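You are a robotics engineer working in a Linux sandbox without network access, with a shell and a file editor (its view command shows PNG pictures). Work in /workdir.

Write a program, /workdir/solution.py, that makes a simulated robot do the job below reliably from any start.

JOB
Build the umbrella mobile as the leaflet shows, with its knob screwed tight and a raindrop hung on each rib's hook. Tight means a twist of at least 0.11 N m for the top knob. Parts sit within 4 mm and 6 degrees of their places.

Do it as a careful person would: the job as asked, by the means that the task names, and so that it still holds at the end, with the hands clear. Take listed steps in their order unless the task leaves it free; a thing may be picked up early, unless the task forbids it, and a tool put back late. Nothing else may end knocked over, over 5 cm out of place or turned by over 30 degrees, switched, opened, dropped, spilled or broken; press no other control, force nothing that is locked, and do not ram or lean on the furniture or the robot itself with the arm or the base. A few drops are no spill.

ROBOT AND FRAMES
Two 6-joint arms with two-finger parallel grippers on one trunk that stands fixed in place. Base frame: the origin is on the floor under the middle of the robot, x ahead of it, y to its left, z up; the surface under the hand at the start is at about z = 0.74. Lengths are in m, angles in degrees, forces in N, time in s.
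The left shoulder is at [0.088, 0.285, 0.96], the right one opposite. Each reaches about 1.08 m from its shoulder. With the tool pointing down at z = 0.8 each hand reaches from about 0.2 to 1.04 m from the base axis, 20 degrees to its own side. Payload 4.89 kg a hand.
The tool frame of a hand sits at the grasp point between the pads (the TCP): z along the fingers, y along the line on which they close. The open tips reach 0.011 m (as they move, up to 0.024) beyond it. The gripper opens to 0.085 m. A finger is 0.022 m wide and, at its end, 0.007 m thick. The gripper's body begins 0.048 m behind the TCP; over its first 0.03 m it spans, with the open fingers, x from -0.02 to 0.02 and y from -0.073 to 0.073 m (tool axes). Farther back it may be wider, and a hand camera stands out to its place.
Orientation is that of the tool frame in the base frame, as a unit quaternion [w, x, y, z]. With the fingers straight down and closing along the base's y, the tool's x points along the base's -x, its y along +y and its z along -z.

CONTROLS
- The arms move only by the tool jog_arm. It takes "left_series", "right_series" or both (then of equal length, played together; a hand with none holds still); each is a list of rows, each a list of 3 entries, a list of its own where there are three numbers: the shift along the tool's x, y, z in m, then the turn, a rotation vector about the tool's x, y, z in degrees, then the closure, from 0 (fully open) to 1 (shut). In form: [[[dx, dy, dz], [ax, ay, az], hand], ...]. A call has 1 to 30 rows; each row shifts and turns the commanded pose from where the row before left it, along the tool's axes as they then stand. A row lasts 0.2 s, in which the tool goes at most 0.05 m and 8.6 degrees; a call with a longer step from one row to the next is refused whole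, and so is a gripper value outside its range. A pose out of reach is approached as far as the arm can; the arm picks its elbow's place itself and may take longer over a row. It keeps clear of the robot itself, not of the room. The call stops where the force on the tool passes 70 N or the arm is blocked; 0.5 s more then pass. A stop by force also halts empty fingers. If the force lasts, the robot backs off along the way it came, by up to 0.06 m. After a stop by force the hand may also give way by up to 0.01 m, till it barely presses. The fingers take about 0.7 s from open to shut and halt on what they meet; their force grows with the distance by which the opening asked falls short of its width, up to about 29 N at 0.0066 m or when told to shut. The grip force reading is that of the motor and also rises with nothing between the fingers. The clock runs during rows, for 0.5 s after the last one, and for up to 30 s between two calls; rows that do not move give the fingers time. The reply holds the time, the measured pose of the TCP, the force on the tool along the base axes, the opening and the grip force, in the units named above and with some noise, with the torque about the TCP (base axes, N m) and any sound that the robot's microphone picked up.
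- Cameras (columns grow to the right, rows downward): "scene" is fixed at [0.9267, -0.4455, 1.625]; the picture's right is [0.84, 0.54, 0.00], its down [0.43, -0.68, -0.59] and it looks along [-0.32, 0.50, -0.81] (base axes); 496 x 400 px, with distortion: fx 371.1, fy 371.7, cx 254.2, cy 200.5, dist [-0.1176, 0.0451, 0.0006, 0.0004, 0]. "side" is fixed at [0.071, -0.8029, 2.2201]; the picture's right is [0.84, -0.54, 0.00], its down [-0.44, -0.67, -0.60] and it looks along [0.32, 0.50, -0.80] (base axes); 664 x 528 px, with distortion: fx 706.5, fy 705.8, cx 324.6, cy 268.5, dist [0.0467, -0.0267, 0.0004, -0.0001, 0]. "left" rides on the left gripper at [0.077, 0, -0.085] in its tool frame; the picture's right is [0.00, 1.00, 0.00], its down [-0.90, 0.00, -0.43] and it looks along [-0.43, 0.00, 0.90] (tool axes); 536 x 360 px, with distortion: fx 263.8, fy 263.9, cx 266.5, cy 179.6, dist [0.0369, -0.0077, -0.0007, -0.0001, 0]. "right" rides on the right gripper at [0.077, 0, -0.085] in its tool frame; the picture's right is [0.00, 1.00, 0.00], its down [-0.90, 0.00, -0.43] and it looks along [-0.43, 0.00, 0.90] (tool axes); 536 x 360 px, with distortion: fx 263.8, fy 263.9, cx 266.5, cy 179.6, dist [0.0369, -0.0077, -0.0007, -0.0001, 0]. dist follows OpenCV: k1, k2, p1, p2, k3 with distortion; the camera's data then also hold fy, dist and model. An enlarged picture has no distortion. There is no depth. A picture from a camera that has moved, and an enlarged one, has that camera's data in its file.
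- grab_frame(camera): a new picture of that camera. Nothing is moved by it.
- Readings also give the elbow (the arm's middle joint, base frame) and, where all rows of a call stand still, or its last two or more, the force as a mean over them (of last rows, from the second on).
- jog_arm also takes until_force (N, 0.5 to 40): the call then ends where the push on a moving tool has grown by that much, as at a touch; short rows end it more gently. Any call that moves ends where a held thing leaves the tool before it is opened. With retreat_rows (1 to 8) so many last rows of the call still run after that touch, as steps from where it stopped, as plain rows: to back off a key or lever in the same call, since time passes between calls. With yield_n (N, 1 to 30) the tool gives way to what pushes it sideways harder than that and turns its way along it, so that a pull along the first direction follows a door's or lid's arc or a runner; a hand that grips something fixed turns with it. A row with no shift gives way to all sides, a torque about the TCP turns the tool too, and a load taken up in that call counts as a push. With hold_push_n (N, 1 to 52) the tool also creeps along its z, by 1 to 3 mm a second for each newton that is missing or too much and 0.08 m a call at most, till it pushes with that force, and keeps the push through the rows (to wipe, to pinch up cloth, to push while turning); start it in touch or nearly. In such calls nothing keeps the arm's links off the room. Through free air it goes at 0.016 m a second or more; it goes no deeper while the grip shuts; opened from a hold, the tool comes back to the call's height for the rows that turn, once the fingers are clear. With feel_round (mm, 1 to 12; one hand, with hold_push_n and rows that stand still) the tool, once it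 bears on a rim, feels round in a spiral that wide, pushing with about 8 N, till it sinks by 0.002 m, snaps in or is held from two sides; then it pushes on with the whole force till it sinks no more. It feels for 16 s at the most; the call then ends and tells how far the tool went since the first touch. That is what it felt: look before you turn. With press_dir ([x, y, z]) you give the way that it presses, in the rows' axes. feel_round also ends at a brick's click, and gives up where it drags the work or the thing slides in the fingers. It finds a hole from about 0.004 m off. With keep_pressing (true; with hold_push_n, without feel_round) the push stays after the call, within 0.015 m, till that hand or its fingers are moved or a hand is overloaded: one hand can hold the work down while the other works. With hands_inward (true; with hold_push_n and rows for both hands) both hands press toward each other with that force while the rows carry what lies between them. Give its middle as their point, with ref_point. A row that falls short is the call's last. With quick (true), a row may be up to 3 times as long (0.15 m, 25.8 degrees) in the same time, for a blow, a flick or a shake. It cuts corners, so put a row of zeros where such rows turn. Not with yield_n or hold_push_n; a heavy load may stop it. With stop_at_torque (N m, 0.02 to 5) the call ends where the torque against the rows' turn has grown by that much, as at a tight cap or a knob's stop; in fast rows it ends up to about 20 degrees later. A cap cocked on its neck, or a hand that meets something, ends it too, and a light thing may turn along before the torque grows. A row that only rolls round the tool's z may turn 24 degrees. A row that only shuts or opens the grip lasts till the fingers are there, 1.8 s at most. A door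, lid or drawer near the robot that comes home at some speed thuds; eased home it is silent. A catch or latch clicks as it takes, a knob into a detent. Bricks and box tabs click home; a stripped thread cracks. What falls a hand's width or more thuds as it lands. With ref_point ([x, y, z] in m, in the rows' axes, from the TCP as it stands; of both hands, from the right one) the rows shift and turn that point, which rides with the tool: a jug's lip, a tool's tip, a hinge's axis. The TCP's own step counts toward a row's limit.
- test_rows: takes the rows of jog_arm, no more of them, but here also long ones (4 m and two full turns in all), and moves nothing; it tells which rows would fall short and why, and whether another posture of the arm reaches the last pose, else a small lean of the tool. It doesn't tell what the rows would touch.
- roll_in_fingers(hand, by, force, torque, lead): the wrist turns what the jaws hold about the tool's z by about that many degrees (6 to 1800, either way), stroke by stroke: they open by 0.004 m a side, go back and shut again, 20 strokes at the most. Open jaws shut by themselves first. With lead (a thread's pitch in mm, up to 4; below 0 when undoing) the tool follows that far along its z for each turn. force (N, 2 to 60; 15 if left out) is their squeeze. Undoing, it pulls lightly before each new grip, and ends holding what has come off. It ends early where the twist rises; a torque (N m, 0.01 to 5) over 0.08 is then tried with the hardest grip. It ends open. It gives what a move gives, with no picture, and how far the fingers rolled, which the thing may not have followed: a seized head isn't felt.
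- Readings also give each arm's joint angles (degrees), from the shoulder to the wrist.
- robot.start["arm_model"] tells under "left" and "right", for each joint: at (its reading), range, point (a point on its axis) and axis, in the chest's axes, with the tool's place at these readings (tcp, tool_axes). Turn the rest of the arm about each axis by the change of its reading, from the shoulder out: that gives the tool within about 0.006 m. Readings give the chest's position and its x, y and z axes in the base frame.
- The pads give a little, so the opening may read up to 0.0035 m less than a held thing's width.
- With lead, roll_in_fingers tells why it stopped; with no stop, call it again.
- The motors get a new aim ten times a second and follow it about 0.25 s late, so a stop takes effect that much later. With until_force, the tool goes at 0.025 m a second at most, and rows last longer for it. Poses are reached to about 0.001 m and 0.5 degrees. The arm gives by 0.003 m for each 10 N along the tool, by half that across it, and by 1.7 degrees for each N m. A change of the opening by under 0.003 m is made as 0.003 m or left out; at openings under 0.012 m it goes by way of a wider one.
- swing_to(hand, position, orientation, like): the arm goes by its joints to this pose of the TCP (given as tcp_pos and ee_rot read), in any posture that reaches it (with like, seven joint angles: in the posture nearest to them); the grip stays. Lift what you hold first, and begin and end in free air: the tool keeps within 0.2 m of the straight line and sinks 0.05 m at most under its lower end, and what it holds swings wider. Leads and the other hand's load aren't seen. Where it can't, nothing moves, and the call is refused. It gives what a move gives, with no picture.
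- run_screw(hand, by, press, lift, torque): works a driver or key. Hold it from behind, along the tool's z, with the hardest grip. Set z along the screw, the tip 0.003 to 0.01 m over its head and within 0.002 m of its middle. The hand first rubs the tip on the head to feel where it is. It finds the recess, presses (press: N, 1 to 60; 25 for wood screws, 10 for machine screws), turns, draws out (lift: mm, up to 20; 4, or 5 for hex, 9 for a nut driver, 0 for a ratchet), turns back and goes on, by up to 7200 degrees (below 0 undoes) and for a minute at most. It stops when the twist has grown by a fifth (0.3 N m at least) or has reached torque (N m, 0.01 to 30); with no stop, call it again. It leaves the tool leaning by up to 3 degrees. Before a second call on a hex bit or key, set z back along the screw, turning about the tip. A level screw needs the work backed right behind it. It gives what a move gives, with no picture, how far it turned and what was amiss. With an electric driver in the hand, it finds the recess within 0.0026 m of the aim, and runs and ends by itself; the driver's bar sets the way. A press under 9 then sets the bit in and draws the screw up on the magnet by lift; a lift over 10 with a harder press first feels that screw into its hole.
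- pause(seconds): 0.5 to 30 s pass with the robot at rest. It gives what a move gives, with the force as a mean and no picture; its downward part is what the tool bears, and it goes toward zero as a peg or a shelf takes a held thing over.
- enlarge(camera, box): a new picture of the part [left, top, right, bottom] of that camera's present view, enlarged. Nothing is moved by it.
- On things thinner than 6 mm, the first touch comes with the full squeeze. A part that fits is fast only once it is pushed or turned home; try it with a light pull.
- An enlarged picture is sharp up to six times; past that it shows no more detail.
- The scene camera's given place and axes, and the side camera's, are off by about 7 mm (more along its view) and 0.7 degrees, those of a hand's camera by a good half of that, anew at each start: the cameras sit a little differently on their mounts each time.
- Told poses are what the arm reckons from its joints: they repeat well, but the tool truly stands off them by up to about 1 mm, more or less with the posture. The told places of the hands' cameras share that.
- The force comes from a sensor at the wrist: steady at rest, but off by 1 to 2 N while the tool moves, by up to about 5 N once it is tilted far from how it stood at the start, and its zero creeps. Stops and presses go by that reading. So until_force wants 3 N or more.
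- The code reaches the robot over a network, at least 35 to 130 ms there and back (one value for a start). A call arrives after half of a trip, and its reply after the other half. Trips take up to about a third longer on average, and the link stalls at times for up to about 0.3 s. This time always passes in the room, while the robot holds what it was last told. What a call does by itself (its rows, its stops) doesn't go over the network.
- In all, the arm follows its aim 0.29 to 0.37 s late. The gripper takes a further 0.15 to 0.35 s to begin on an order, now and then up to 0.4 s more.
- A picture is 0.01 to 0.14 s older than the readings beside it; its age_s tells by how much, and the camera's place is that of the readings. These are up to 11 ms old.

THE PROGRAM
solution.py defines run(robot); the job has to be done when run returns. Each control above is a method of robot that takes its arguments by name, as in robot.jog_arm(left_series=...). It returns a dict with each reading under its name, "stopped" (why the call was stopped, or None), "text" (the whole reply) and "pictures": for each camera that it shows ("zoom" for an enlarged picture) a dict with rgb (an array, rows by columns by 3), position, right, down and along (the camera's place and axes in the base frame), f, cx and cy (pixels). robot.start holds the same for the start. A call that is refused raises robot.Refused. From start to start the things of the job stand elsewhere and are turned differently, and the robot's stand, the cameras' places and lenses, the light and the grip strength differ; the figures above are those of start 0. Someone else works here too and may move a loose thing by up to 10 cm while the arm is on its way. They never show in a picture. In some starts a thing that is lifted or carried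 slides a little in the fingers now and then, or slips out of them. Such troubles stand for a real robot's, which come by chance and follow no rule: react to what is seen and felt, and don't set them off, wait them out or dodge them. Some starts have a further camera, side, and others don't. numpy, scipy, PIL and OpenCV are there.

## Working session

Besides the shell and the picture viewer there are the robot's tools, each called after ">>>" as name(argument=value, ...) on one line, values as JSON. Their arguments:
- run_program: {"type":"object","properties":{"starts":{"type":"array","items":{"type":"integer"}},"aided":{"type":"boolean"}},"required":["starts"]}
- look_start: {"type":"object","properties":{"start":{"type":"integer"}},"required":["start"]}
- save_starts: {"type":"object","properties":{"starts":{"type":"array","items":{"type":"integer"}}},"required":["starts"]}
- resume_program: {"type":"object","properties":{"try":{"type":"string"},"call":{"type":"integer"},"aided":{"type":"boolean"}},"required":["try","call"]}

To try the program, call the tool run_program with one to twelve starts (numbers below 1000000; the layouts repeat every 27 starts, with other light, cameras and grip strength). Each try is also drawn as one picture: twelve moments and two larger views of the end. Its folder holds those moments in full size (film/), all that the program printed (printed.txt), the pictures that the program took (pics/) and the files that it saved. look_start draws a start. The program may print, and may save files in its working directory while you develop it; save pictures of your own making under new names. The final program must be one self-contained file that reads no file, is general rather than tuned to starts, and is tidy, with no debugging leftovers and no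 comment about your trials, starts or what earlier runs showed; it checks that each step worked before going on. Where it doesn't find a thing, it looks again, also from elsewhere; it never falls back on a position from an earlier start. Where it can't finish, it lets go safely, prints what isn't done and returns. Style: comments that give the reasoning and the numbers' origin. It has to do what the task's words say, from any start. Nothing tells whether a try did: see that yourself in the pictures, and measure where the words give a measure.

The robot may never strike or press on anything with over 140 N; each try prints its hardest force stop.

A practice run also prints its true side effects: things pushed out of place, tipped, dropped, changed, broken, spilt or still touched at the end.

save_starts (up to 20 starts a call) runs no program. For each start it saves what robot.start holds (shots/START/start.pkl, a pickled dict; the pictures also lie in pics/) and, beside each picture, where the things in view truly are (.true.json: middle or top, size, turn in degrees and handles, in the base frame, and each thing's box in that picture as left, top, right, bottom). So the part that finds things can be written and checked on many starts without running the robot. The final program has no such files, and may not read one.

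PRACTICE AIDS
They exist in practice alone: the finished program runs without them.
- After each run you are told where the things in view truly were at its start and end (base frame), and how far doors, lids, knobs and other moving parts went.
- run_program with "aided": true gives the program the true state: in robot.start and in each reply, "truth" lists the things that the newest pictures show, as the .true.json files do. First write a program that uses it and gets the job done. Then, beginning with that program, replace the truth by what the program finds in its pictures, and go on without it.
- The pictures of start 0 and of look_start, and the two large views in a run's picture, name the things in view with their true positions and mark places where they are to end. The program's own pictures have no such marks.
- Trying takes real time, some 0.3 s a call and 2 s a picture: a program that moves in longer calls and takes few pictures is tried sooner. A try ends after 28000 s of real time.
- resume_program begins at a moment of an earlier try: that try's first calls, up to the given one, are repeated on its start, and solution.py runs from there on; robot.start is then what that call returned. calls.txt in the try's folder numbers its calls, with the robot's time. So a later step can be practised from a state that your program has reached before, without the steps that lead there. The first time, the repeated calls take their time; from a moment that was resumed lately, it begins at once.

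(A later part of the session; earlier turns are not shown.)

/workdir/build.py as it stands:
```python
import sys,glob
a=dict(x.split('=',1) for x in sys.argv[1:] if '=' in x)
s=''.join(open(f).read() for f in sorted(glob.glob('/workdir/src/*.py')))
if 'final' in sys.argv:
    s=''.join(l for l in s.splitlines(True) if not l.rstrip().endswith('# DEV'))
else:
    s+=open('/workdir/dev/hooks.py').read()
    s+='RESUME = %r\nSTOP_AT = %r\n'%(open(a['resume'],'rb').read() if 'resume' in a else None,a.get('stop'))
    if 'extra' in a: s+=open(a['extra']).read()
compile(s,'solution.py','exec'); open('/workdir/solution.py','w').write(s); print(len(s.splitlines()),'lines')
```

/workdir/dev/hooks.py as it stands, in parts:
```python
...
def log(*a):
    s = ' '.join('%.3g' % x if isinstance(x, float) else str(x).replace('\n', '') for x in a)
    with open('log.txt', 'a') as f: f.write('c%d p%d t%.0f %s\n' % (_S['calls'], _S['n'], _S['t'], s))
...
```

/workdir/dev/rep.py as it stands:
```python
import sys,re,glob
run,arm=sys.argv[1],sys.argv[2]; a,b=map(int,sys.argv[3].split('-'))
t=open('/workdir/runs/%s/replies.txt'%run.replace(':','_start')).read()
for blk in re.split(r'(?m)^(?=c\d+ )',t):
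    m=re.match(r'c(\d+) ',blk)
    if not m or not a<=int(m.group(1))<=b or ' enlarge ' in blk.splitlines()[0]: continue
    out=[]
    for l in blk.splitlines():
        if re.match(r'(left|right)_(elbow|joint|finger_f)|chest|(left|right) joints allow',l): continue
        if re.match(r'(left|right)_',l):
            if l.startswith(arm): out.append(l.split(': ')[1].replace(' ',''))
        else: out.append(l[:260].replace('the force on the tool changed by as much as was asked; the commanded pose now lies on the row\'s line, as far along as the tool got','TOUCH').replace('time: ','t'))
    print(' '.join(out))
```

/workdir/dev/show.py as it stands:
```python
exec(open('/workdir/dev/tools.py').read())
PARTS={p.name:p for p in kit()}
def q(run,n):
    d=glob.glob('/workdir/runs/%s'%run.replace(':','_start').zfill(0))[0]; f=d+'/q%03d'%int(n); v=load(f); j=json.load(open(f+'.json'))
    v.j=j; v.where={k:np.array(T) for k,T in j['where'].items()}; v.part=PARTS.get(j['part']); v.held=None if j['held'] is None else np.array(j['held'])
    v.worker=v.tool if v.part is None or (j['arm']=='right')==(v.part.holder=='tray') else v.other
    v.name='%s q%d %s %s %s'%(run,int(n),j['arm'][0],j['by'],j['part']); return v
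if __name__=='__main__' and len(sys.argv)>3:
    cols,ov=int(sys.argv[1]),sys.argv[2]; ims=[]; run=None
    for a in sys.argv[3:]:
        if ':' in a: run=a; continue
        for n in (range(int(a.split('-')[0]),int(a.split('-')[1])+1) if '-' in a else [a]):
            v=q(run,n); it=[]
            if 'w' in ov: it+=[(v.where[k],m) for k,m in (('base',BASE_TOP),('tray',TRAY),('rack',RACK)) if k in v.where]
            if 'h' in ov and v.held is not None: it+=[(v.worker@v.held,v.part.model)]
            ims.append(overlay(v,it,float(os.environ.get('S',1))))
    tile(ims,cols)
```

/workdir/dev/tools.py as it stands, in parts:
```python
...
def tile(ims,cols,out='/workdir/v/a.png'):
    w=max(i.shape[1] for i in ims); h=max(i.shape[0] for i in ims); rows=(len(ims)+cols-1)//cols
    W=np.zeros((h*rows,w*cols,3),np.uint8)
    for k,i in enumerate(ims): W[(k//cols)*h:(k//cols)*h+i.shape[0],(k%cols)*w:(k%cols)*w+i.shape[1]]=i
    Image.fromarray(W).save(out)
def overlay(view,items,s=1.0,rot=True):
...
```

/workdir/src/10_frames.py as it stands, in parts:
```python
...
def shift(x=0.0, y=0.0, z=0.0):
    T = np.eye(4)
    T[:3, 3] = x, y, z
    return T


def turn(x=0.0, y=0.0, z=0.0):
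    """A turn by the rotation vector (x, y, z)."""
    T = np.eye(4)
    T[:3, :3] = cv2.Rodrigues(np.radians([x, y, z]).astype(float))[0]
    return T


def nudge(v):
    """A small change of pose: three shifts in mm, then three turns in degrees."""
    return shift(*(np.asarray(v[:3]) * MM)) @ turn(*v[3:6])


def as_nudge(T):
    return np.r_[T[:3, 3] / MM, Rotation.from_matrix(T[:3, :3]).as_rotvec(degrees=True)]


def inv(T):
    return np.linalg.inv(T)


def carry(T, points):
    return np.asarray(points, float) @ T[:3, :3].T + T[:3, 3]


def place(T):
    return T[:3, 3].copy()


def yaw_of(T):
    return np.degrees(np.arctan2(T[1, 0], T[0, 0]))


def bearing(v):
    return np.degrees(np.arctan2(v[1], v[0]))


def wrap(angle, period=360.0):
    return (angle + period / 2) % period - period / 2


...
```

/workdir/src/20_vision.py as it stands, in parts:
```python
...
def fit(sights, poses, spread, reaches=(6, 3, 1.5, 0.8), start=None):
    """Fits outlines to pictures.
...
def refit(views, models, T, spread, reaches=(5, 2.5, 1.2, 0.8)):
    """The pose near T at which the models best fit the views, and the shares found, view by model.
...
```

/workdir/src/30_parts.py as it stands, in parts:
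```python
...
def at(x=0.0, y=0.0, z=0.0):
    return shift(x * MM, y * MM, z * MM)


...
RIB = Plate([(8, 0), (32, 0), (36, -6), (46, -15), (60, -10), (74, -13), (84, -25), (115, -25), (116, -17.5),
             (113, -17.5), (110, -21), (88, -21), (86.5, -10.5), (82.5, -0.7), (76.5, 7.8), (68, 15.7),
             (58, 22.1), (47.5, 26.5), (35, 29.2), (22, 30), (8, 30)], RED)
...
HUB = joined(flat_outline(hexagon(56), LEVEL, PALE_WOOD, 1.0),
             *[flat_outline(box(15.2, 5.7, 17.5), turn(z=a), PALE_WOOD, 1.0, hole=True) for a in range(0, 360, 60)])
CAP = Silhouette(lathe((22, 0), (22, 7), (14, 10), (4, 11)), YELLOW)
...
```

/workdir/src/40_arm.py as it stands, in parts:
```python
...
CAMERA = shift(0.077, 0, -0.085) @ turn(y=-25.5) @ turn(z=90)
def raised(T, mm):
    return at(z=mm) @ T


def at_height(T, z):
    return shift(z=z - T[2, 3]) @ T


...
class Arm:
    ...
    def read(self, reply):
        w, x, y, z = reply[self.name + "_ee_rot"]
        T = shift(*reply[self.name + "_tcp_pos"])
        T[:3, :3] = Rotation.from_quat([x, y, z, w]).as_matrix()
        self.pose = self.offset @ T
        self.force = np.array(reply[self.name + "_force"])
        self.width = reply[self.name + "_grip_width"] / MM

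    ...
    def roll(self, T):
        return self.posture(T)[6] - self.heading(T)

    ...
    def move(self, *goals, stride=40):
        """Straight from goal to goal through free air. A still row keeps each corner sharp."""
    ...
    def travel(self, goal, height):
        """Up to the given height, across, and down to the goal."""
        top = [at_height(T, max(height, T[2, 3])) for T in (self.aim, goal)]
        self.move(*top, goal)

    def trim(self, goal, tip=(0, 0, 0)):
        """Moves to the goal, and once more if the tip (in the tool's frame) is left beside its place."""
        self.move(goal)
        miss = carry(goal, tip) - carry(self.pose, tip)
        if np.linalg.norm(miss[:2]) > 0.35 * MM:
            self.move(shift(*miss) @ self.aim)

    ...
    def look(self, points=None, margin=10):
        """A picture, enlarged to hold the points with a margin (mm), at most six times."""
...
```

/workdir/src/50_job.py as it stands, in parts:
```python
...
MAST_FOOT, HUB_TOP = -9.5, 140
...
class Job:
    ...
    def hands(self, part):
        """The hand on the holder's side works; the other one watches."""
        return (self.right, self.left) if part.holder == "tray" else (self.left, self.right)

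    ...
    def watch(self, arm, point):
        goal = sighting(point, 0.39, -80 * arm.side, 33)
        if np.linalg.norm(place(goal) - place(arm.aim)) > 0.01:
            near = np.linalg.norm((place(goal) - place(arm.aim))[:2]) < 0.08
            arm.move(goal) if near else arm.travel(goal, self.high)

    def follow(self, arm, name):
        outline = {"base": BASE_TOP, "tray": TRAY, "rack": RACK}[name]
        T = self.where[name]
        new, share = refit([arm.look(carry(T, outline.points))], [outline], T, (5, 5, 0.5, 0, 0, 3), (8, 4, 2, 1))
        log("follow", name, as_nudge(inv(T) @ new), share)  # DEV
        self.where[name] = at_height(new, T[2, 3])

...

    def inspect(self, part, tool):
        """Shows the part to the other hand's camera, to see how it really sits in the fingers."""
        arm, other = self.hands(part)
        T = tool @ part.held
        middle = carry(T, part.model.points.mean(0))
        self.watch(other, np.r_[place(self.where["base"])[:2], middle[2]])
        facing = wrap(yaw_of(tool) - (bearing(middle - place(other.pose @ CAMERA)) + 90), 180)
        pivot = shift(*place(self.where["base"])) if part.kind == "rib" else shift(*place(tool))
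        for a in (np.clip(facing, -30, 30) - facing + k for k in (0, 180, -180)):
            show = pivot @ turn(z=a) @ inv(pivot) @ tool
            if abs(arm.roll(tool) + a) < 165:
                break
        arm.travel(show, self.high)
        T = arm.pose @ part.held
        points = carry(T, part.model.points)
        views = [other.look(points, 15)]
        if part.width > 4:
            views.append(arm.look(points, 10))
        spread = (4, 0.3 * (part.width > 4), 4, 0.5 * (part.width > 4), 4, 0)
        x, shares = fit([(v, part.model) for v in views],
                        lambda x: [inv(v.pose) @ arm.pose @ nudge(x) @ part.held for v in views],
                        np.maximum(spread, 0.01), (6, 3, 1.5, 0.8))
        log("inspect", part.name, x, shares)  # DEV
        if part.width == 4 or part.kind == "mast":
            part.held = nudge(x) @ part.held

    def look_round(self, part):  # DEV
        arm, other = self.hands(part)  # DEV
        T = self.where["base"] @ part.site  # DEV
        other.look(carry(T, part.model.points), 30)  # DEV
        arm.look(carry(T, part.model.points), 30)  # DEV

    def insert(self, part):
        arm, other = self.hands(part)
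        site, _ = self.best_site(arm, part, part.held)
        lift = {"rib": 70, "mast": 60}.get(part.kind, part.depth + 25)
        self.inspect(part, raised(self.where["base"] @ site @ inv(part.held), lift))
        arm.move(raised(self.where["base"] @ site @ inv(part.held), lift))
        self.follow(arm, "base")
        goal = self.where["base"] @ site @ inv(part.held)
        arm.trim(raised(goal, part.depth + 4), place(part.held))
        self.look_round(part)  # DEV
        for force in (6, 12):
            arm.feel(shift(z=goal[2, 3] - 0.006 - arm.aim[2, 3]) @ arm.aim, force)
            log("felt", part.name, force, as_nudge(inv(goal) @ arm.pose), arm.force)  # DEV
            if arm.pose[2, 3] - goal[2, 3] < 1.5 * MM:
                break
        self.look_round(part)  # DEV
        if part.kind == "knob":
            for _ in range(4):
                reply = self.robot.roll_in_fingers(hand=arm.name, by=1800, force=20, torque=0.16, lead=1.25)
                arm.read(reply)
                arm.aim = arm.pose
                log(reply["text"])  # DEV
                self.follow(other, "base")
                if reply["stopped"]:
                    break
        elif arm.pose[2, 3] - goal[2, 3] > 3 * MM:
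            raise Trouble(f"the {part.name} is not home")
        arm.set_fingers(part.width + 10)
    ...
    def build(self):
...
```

```bash
cd /workdir; cut -c1-200 runs/010_start0/log.txt | tail -12; python3 dev/rep.py 010:0 right 58-65; grep -v "follow tray\|checkpoint" runs/010_start6/log.txt | cut -c1-230; grep  "calib\|offset\|mast\|hub\|rib" runs/010_start8/log.txt | cut -c1-230
```

```text
c35 p15 t70 calibrate right -0.0998 [ 3.12  2.89  5.44  0.07 -0.35  0.15 -0.27  0.38  0.13  0.01 -0.3  -0.11 -0.05 -0.26  0.03 -0.07  0.05  0.52  0.73 -0.14] [0.78 0.79 0.76 0.78 0.78 0.86]
c35 p15 t70 base [0.6516 0.0206 0.7617 yaw -18.01] offset [0.0001 -0.0004 -0.0003 yaw 0.00]
c35 p15 t70 == checkpoint duck 1
c37 p16 t77 follow tray [ 2.71  4.6  -0.58  0.    0.   -0.22] [[0.43]]
c41 p16 t85 gripped duck 1 4 [-0.6 -1.1 -0.2] [ 0.19 -0.   -0.07 -0.16 -0.31 -0.13]
c44 p17 t92 inspect duck 1 [ 0.33  0.   -0.39  0.   -0.29 -0.  ] [0.66]
c46 p18 t94 follow base [-0.22  0.25 -0.1   0.    0.    0.05] [[0.51]]
c51 p20 t100 felt duck 1 6 [-0.34  0.01 -0.39 -0.05 -0.32 -0.24] [ 0.  -0.2  0.7]
c57 p24 t103 == checkpoint duck 2
c59 p25 t109 follow tray [-0.35 -0.04 -0.39  0.    0.    0.01] [[0.55]]
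c63 p25 t116 gripped duck 2 4 [-0.9 -0.7  0.1] [ 0.26 -0.53  0.53 -0.21 -0.15 -0.27]
c65 p25 t122 STOPPED jog_arm stopped in row 14 (right hand): the held thing left the tool; the commanded pose is now the measured one
c58 jog_arm {} t109.0 [0.6386,-0.3252,0.862] [0.002,0.455,0.891,0.002] [-0.1,-0.1,-1.1] [0.29,-0.12,-1.25] [-0.01,-0.02,-0.01] 0.0208
c60 jog_arm {} t110.6 [0.6379,-0.3251,0.8322] [0.002,0.455,0.891,0.002] [-0.6,-1.0,-0.4] [-0.19,-0.56,-0.54] [0.12,-0.08,0.03] 0.0208
c61 jog_arm {} t111.9 [0.6373,-0.3242,0.8321] [0.002,0.455,0.891,0.002] [-0.4,-0.6,0.0] [-0.4,-0.55,-0.12] [0.07,-0.06,0.0] 0.0208
c62 jog_arm {'until_force': 6} t114.5 [0.6367,-0.3248,0.7918] [0.002,0.455,0.891,0.002] [-0.3,-0.3,-0.1] [0.04,-0.05,-0.01] 0.0208
c63 jog_arm {} t116.2 [0.6366,-0.3249,0.7915] [0.002,0.455,0.891,0.001] [-0.9,-0.7,0.1] [-0.64,-0.63,0.09] [0.02,-0.02,-0.01] 0.004
c64 jog_arm {} t118.2 [0.6371,-0.3247,0.8267] [0.002,0.455,0.891,0.002] [-0.5,0.5,-1.5] [-0.31,0.5,-1.3] [-0.07,-0.06,-0.04] 0.004
c65 jog_arm {} t121.6 [0.605,-0.1088,1.0491] [0.003,0.255,0.967,-0.003] [-0.8,-0.1,-0.9] [0.0,-0.14,-0.03] 0.0 heard: thud stopped in row 14 (right hand): the held thing left the tool; the commanded pose is now the measured one
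c2 p1 t3 find rack 0.7 0.44302255 [[0.65]] [0.8401 0.3378 0.7473 yaw -80.45]
c4 p2 t7 find tray 0.7 0.87801737 [[0.92]] [0.7487 -0.2183 0.7596 yaw -76.36]
c6 p3 t11 find base 0.7 0.9146786 [[0.94]] [0.8134 0.0533 0.7606 yaw -140.88]
c8 p4 t16 follow base [-1.25  0.92 -1.46  0.    0.    0.19] [[0.71]]
c11 p4 t21 collar 32.8 [-0.14 -0.05  0.  ]
c12 p4 t26 base weight [  0.1   0.  -10.4]
c16 p5 t30 follow base [-2.53 -1.7  -1.36  0.    0.    0.03] [[0.74]]
c31 p11 t62 calibrate left -1.2 [-1.58 -1.3  -0.43 -0.12 -0.18 -0.05  2.4   1.    0.11 -0.16  0.01 -0.22 -0.12  0.02 -0.04  0.    0.32 -0.37  0.68 -0.13] [0.8  0.76 0.77 0.81 0.79 0.96]
c46 p17 t93 calibrate right -0.5 [ 2.16  0.38 -1.29  0.22 -0.43  0.11 -1.44  0.71  0.11  0.01  0.17  0.1   0.04  0.21 -0.18  0.08 -0.12  0.56  0.38 -0.15] [0.87 0.83 0.87 0.82 0.84 0.99]
c46 p17 t93 base [0.6730 0.0039 0.7609 yaw -140.82] offset [-0.0016 -0.0004 -0.0007 yaw 0.00]
c51 p18 t103 gripped duck 1 4 [-0.3 -0.3  0.1] [-0.17  0.34 -0.09  0.02 -0.16  0.04]
c54 p19 t111 inspect duck 1 [-2.46 -0.   -1.33  0.    0.03  0.  ] [0.63]
c56 p20 t113 follow base [-0.47  0.03 -0.14  0.    0.    0.12] [[0.56]]
c60 p22 t117 felt duck 1 6 [-0.45  0.08 -1.23 -0.22  0.11  0.14] [0.8 0.1 1.3]
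c71 p27 t132 gripped duck 2 4 [-1.  -0.5  0.2] [-0.18  0.06 -0.09 -0.23 -0.11  0.1 ]
c74 p28 t140 inspect duck 2 [-2.33  0.   -1.81  0.   -0.27  0.  ] [0.63]
c76 p29 t142 follow base [ 0.11 -0.29 -0.14  0.    0.   -0.12] [[0.59]]
c81 p31 t148 felt duck 2 6 [-0.24  0.18 -2.1  -0.03 -0.41 -0.24] [0.6 0.2 1.7]
c82 p31 t149 felt duck 2 12 [-0.24  0.18 -2.1  -0.03 -0.41 -0.24] [ 0.6 -0.4  1.6]
c94 p36 t167 gripped splash 1 4 [-1.1 -0.5  0.2] [ 0.38 -0.11  0.41 -0.04  0.32  0.08]
c97 p37 t176 inspect splash 1 [-1.96  0.   -1.34  0.    0.59  0.  ] [0.53]
c99 p38 t177 follow base [-0.18  0.03 -0.26  0.    0.   -0.01] [[0.55]]
c104 p40 t183 felt splash 1 6 [-0.31 -0.26 -1.34 -0.02 -0.35  0.15] [ 0.2 -0.3  1.6]
c115 p45 t198 gripped splash 2 4 [-1.1 -0.7  0.6] [ 0.16  0.03 -0.29 -0.14 -0.18  0.02]
c118 p46 t206 inspect splash 2 [-2.13  0.   -1.52  0.   -0.15  0.  ] [0.5]
c120 p47 t208 follow base [ 0.3   0.02 -0.16  0.    0.    0.09] [[0.51]]
c125 p49 t214 felt splash 2 6 [-0.01  0.39 -1.42 -0.22 -0.05  0.1 ] [0.6 0.5 1.6]
c137 p54 t229 gripped mast 10.1 [ 0.7 -0.2  0.5] [-0.12 -0.2  -0.39 -0.21 -0.14  0.05]
c142 p56 t236 inspect mast [-1.07  0.42 -0.81  0.14 -0.03  0.  ] [0.73 0.8 ]
c144 p57 t238 follow base [ 0.11  0.3  -0.51  0.    0.    0.02] [[0.74]]
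c149 p59 t245 felt mast 6 [-0.15 -0.54  0.19 -0.4  -0.28 -0.02] [0.1 0.4 1.3]
c161 p64 t261 gripped hub 56 [0.4 0.3 0.1] [-0.54 -0.09 -0.29 -0.21 -0.14  0.06]
c166 p66 t269 inspect hub [-0.35  0.21 -0.46  0.1   0.19 -0.  ] [0.16 0.7 ]
c168 p67 t271 follow base [-0.06  0.2  -0.33  0.    0.   -0.02] [[0.62]]
c173 p69 t281 felt hub 6 [-0.37  0.61  0.1  -0.22  0.01 -0.03] [-0.3 -0.2  1.7]
c183 p74 t299 follow rack [ 0.9  -1.25  0.01  0.    0.    0.48] [[0.29]]
c187 p74 t306 gripped rib 1 4 [ 0.5 -0.6  0.3] [ 0.42 -0.17 -0.58 -0.2   0.13  0.14]
c191 p75 t315 inspect rib 1 [ 0.53 -0.   -0.47  0.    0.18 -0.  ] [0.87]
c193 p76 t317 follow base [ 0.11  0.16 -0.26  0.    0.   -0.06] [[0.57]]
c197 p78 t322 felt rib 1 6 [-0.35 -0.15 -0.88  0.13  0.14  0.17] [-0.2 -0.8  1.1]
c205 p83 t331 follow rack [ 0.73  0.73  0.25  0.    0.   -0.44] [[0.37]]
c209 p83 t338 gripped rib 2 4 [ 0.3 -0.5  0.3] [-0.52  0.16 -0.29  0.28 -0.04  0.27]
c212 p84 t345 inspect rib 2 [-0.07 -0.   -1.17  0.   -1.04 -0.  ] [0.76]
c214 p85 t347 follow base [ 0.   -0.52 -0.55  0.    0.    0.02] [[0.62]]
c219 p87 t352 felt rib 2 6 [  1.09   0.48 -17.06  -0.02  -0.27   0.21] [-0.1 -0.7  1.3]
c220 p87 t353 felt rib 2 12 [  0.92   0.21 -16.96  -0.28   0.12   0.21] [ 0.1 -0.4  2. ]
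c31 p11 t61 calibrate left -0.1 [ 3.28 -2.03  4.44  0.02 -0.11  0.28 -0.34 -2.88  0.04 -0.21 -0.09  0.1  -0.14 -0.14 -0.3   0.15  0.4  -0.04  0.4  -0.04] [0.79 0.74 0.77 0.78 0.78 0.96]
c46 p17 t93 calibrate right 0.1 [ 3.81 -1.04  7.65 -0.14  0.03  0.21 -1.07 -1.79  0.08  0.03 -0.3   0.03 -0.24 -0.    0.2   0.08  0.2   0.23  0.68 -0.08] [0.86 0.79 0.82 0.8  0.82 0.95]
c46 p17 t93 base [0.6701 0.0165 0.7619 yaw 176.86] offset [-0.0012 -0.0017 -0.0002 yaw 0.00]
c129 p53 t217 == checkpoint mast
c135 p54 t230 gripped mast 10.1 [-0.7  0.1  0.2] [ 0.06 -0.54  0.57  0.04 -0.38 -0.06]
c140 p56 t238 inspect mast [-0.4   0.79  0.17  0.16 -0.29 -0.  ] [0.68 0.8 ]
c147 p59 t247 felt mast 6 [-0.23  0.45  0.95  0.17 -0.3   0.07] [-0.6 -0.3  1.6]
c153 p63 t251 == checkpoint hub
c159 p64 t264 gripped hub 56 [ 0.2 -0.8  0.6] [ 0.03 -0.49 -0.12  0.18 -0.18  0.04]
c164 p66 t272 inspect hub [ 0.12  0.7  -0.45 -0.18  0.07 -0.  ] [0.2  0.71]
c171 p69 t284 felt hub 6 [-1.2   0.05  0.1  -0.03 -0.18 -0.23] [-0.6 -1.1  2.2]
c177 p73 t288 == checkpoint rib 1
c184 p74 t305 gripped rib 1 4 [0.1 0.  0.3] [-0.22  0.44 -0.34  0.19 -0.08  0.12]
c188 p75 t314 inspect rib 1 [-0.29 -0.   -0.42  0.   -0.46  0.  ] [0.86]
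c194 p78 t321 felt rib 1 6 [ 0.77  0.01 -0.54  0.01  0.07 -0.02] [-0.1 -0.1  1.5]
c200 p82 t325 == checkpoint rib 2
c205 p83 t338 gripped rib 2 4 [-0.2  0.   0.2] [ 0.03 -0.18 -0.02  0.15  0.08 -0.  ]
c208 p84 t346 inspect rib 2 [-0.6  -0.   -0.54  0.   -0.35 -0.  ] [0.83]
c214 p87 t353 felt rib 2 6 [-0.21  0.31 -0.57  0.04 -0.02  0.05] [ 0.2 -0.1  1.5]
c220 p91 t357 == checkpoint rib 3
c225 p92 t368 gripped rib 3 4 [0.2 0.  0. ] [-0.32  0.33  0.46  0.05  0.14  0.22]
c228 p93 t375 inspect rib 3 [-0.03  0.   -0.09 -0.   -0.3   0.  ] [0.86]
c235 p96 t382 felt rib 3 6 [ -0.24   0.64 -16.41   0.18  -0.15   0.06] [0.5 0.  0.9]
c236 p96 t384 felt rib 3 12 [ -1.     0.37 -16.41   0.08  -0.09   0.06] [0.7 0.5 1.3]
```

View /workdir/runs/010_start0/film.png

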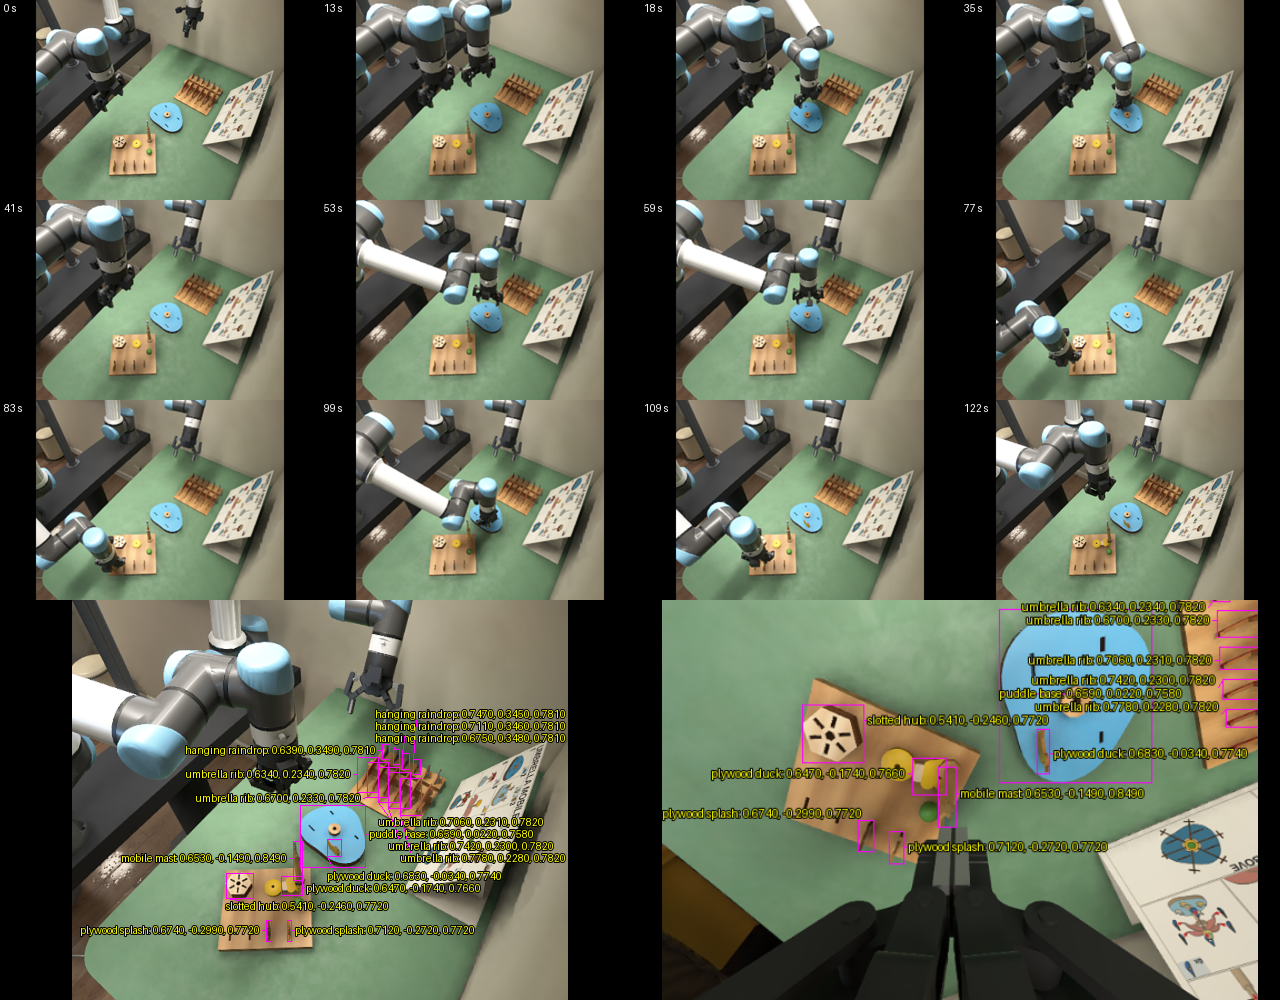

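```bash
cd /workdir && cat > dev/t.py <<'EOF'
exec(open('/workdir/dev/show.py').read())
ims=[]
for r,ns in (('010:6',(72,73,84,85,86,87)),('010:8',(72,73,93,94,95,96))):
    for n in ns:
        v=q(r,n); H=v.where['base']@at(z=140)
        it=[(H,HUB)]
        if v.part.kind=='rib': it.append((v.worker@v.held,RIB))
        ims.append(overlay(v,it))
        T,sh=refit([v],[HUB],H,(2,2,0.3,0,0,2),(3,2,1,0.6)); print(v.name,as_nudge(inv(H)@T),sh)
tile(ims,3)
EOF
python3 dev/t.py
```

```text
010:6 q72 l look_round hub [-0.153  0.838  0.386  0.     0.    -0.084] [[0.651]]
010:6 q73 r look_round hub [ 0.035 -0.512  0.313  0.     0.    -0.022] [[0.759]]
010:6 q84 r inspect rib 2 [ 0.201 -4.16   0.031  0.     0.     0.556] [[0.642]]
010:6 q85 l follow rib 2 [ 0.744 -2.745 -0.244  0.     0.    -0.143] [[0.559]]
010:6 q86 r look_round rib 2 [ 0.443 -3.338  0.076  0.     0.     0.078] [[0.498]]
010:6 q87 l look_round rib 2 [ 0.849 -1.938 -0.084  0.     0.    -1.328] [[0.428]]
010:8 q72 l look_round hub [-0.454 -0.258  0.496  0.     0.     0.287] [[0.775]]
010:8 q73 r look_round hub [ 0.209 -0.085  0.195  0.     0.     0.195] [[0.73]]
010:8 q93 r inspect rib 3 [ 1.931  0.617  0.044  0.     0.    -0.216] [[0.295]]
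010:8 q94 l follow rib 3 [ 2.047  1.532  0.02   0.     0.    -0.578] [[0.509]]
010:8 q95 r look_round rib 3 [ 2.644  0.601  0.043  0.     0.    -0.035] [[0.248]]
010:8 q96 l look_round rib 3 [1.54  0.959 0.041 0.    0.    1.838] [[0.239]]
```

View /workdir/v/a.png

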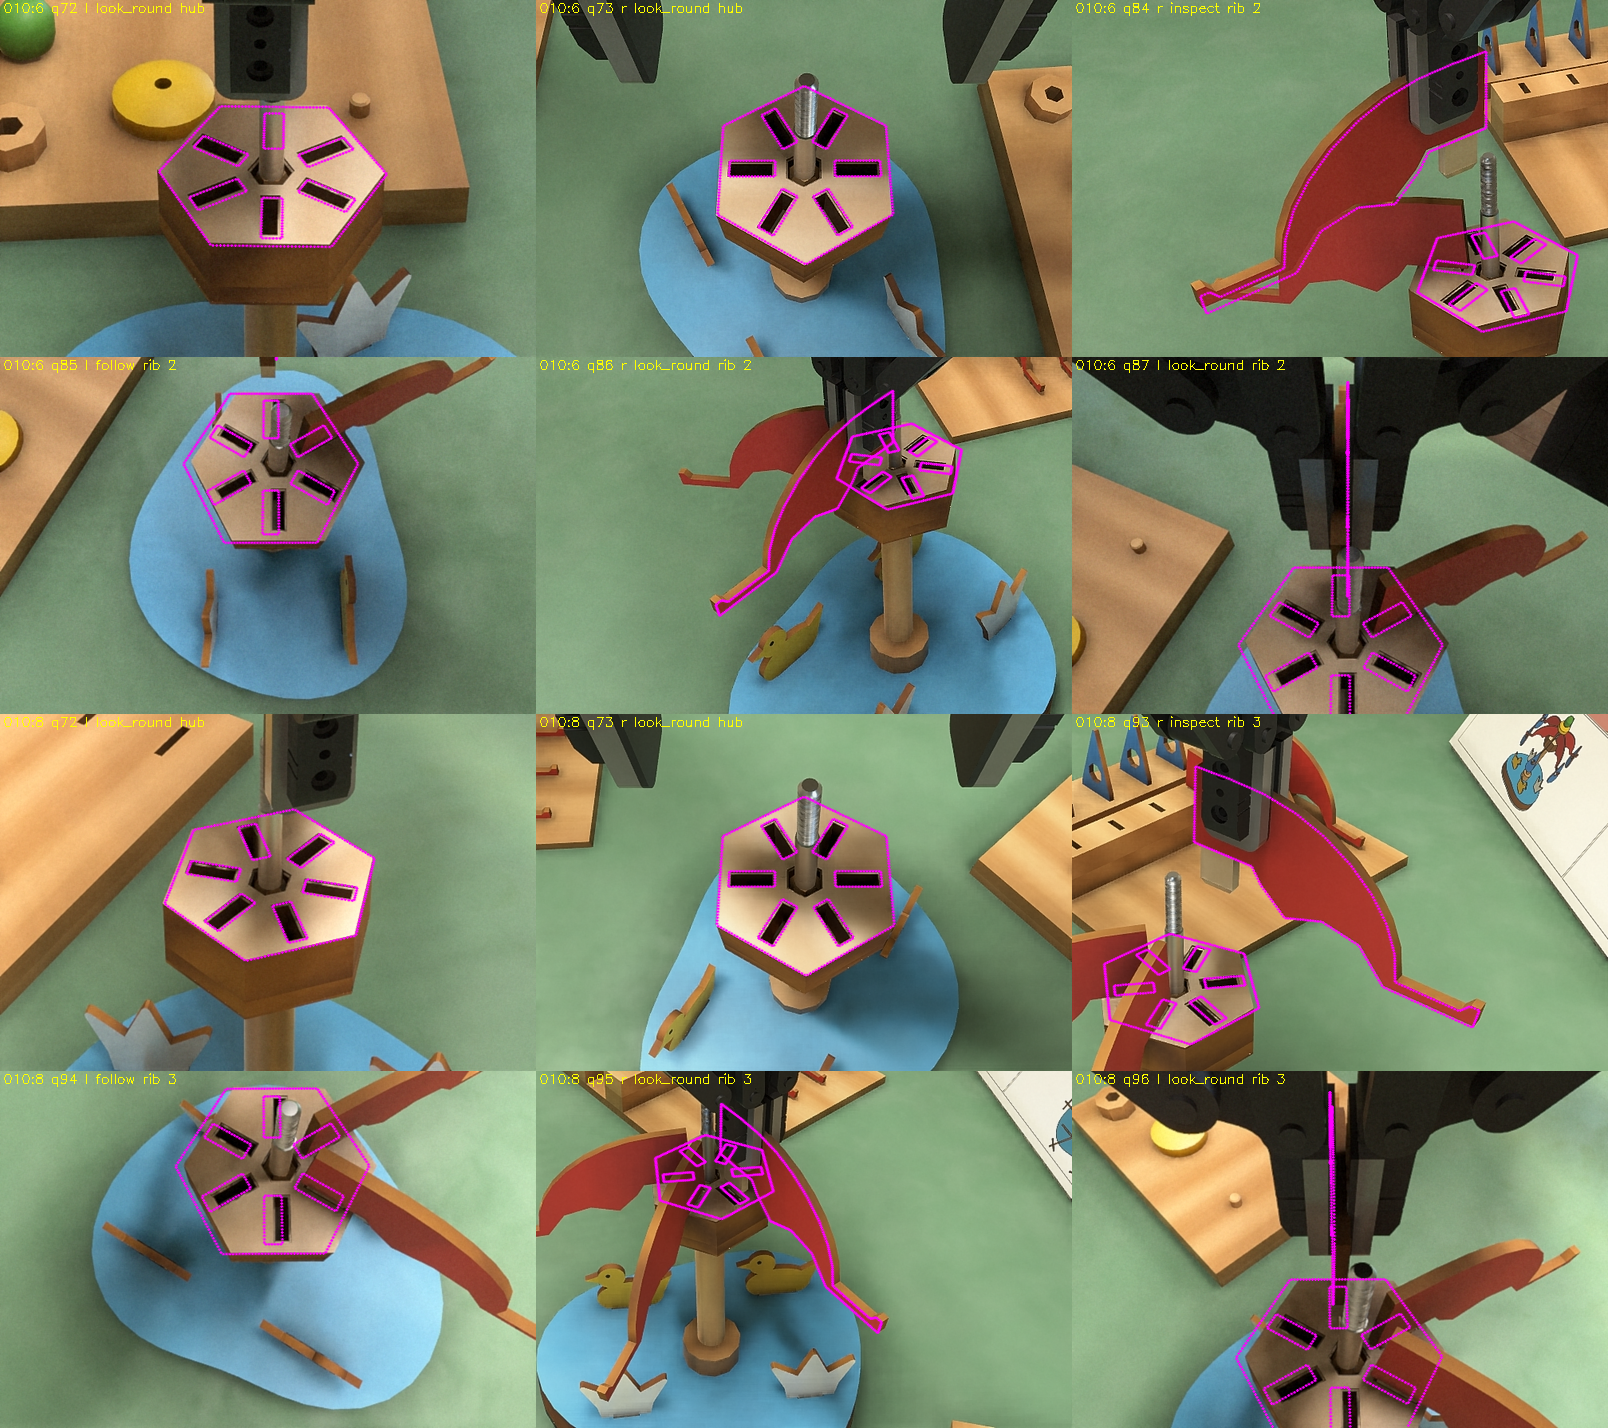

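```bash
cd /workdir
python3 - <<'EOF'
s=open('src/50_job.py').read()
a=s.index("    def inspect("); b=s.index("    def look_round(")
s=s[:a]+'''    def inspect(self, part, tool):
        """Shows the part to the other hand's camera, to see how it really sits in the fingers."""
        arm, other = self.hands(part)
        middle = carry(tool @ part.held, part.model.points.mean(0))
        self.watch(other, np.r_[place(self.where["base"])[:2], middle[2]])
        facing = wrap(yaw_of(tool) - (bearing(middle - place(other.pose @ CAMERA)) + 90), 180)
        pivot = shift(*place(self.where["base"])) if part.kind == "rib" else shift(*place(tool))
        for a in (np.clip(facing, -30, 30) - facing + k for k in (0, 180, -180)):
            show = pivot @ turn(z=a) @ inv(pivot) @ tool
            if abs(arm.roll(tool) + a) < 165:
                break
        arm.travel(show, self.high)
        points = carry(arm.pose @ part.held, part.model.points)
        views = [] if part.kind == "hub" else [other.look(points, 15)]
        if part.width > 4:
            views.append(arm.look(points, 10))
        spread = (4, 0.3 * (part.width > 4), 4, 0.5 * (part.width > 4), 4, 0)
        x, shares = fit([(v, part.model) for v in views],
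                        lambda x: [inv(v.pose) @ arm.pose @ nudge(x) @ part.held for v in views],
                        np.maximum(spread, 0.01), (6, 3, 1.5, 0.8))
        log("inspect", part.name, x, shares)  # DEV
        part.held = nudge(x) @ part.held

    def sight_top(self, arm, tool, model, height):
        """Where the mast's axis is at this height: it leans by a degree or so within its socket's play."""
        nominal = self.where["base"] @ at(z=height)
        over = place(nominal) - place(tool @ CAMERA)
        arm.move(at_height(shift(*over) @ tool, self.high))
        view = arm.look(carry(nominal, model.points), 12)
        T, share = refit([view], [model], nominal, (3, 3, 0.3, 0, 0, 2), (6, 4, 2, 1, 0.6))
        x = as_nudge(inv(nominal) @ T)
        log("top", x, share)  # DEV
        return x[:2] / height, x[5]

'''+s[b:]
a=s.index("        lift = {"); b=s.index("        arm.trim(raised(goal, part.depth + 4)")
s=s[:a]+'''        goal = self.where["base"] @ site @ inv(part.held)
        if part.kind in ("rib", "cap", "knob"):
            self.inspect(part, at_height(goal, self.high))
            lean, yaw = self.sight_top(arm, goal, *((CAP, HUB_TOP + 30.5) if part.kind == "knob" else (HUB, HUB_TOP)))
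            site = at(*lean * (HUB_TOP + (0 if part.kind == "rib" else 54))) @ turn(z=yaw) @ site
            arm.move(at_height(self.where["base"] @ site @ inv(part.held), self.high))
        else:
            lift = {"mast": 60}.get(part.kind, part.depth + 25)
            self.inspect(part, raised(goal, lift))
            arm.move(raised(self.where["base"] @ site @ inv(part.held), lift))
            self.follow(arm, "base")
        goal = self.where["base"] @ site @ inv(part.held)
'''+s[b:]
s=s.replace('''        self.where["base"] @ site @ inv(part.held)
        goal = self''','''        goal = self''')
open('src/50_job.py','w').write(s)
EOF
python3 build.py resume=runs/010_start8/state_220.pkl; sed -n 218,222p runs/010_start8/calls.txt | cut -c1-150
```

```text
987 lines
218 357.0 s jog_arm
219 357.3 s enlarge
220 357.5 s enlarge
221 362.5 s jog_arm
222 362.7 s enlarge
```

>>> resume_program(try="010_start8", call=220)

```text
start 8: the program ran to its end; ended at 358 s after 0 calls; force stops 0; side effects: none; picture: runs/011_start8/film.png
truly, at the start (base frame, m): puddle base middle [0.764, 0.067, 0.758], turned 177.0 degrees; plywood duck middle [0.756, -0.214, 0.772], turned -112.0 degrees; plywood duck middle [0.799, -0.231, 0.772], turned -112.0 degrees; plywood splash middle [0.842, -0.248, 0.772], turned -112.0 degrees; plywood splash middle [0.885, -0.264, 0.772], turned -112.0 degrees; mobile mast middle [0.957, -0.149, 0.849], turned -112.0 degrees; slotted hub middle [0.814, -0.107, 0.772], turned -112.0 degrees; umbrella rib middle [0.674, 0.267, 0.782], turned -60.0 degrees; hanging raindrop middle [0.616, 0.366, 0.781], turned -60.0 degrees; umbrella rib middle [0.705, 0.285, 0.782], turned -60.0 degrees; hanging raindrop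 middle [0.647, 0.385, 0.781], turned -60.0 degrees; umbrella rib middle [0.736, 0.303, 0.782], turned -60.0 degrees; hanging raindrop middle [0.678, 0.403, 0.781], turned -60.0 degrees; umbrella rib middle [0.767, 0.321, 0.782], turned -60.0 degrees; hanging raindrop middle [0.709, 0.421, 0.781], turned -60.0 degrees; umbrella rib middle [0.798, 0.339, 0.782], turned -60.0 degrees
truly, at the end (base frame, m): puddle base middle [0.664, 0.014, 0.758], turned 177.0 degrees; plywood duck middle [0.626, 0.062, 0.774], turned 177.0 degrees; plywood duck middle [0.72, 0.057, 0.774], turned 177.0 degrees; plywood splash middle [0.616, -0.013, 0.774], turned 177.0 degrees; plywood splash middle [0.721, -0.019, 0.774], turned 177.0 degrees; mobile mast middle [0.669, 0.017, 0.854], turned -123.0 degrees; slotted hub middle [0.668, 0.016, 0.89], turned -123.0 degrees; umbrella rib middle [0.605, 0.019, 0.901], turned 177.0 degrees; hanging raindrop middle [0.616, 0.367, 0.781], turned -60.0 degrees; umbrella rib middle [0.634, -0.036, 0.901], turned -123.0 degrees; hanging raindrop middle [0.647, 0.385, 0.781], turned -60.0 degrees; umbrella rib middle [0.736, 0.303, 0.782], turned -60.0 degrees; hanging raindrop middle [0.678, 0.403, 0.781], turned -60.0 degrees; umbrella rib middle [0.767, 0.321, 0.782], turned -60.0 degrees; hanging raindrop middle [0.709, 0.421, 0.781], turned -60.0 degrees; umbrella rib middle [0.798, 0.339, 0.782], turned -60.0 degrees
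Traceback (most recent call last):
  File "solution.py", line 983, in run
    try: _run(_Robot(robot))
         ~~~~^^^^^^^^^^^^^^^
  File "solution.py", line 927, in run
    job = Job(robot)
  File "solution.py", line 620, in __init__
    self.left, self.right = Arm(robot, "left"), Arm(robot, "right")
                            ~~~^^^^^^^^^^^^^^^
  File "solution.py", line 445, in __init__
    picture = robot.start["pictures"][name]
              ~~~~~~~~~~~~~~~~~~~~~~~^^^^^^
KeyError: 'left'
```

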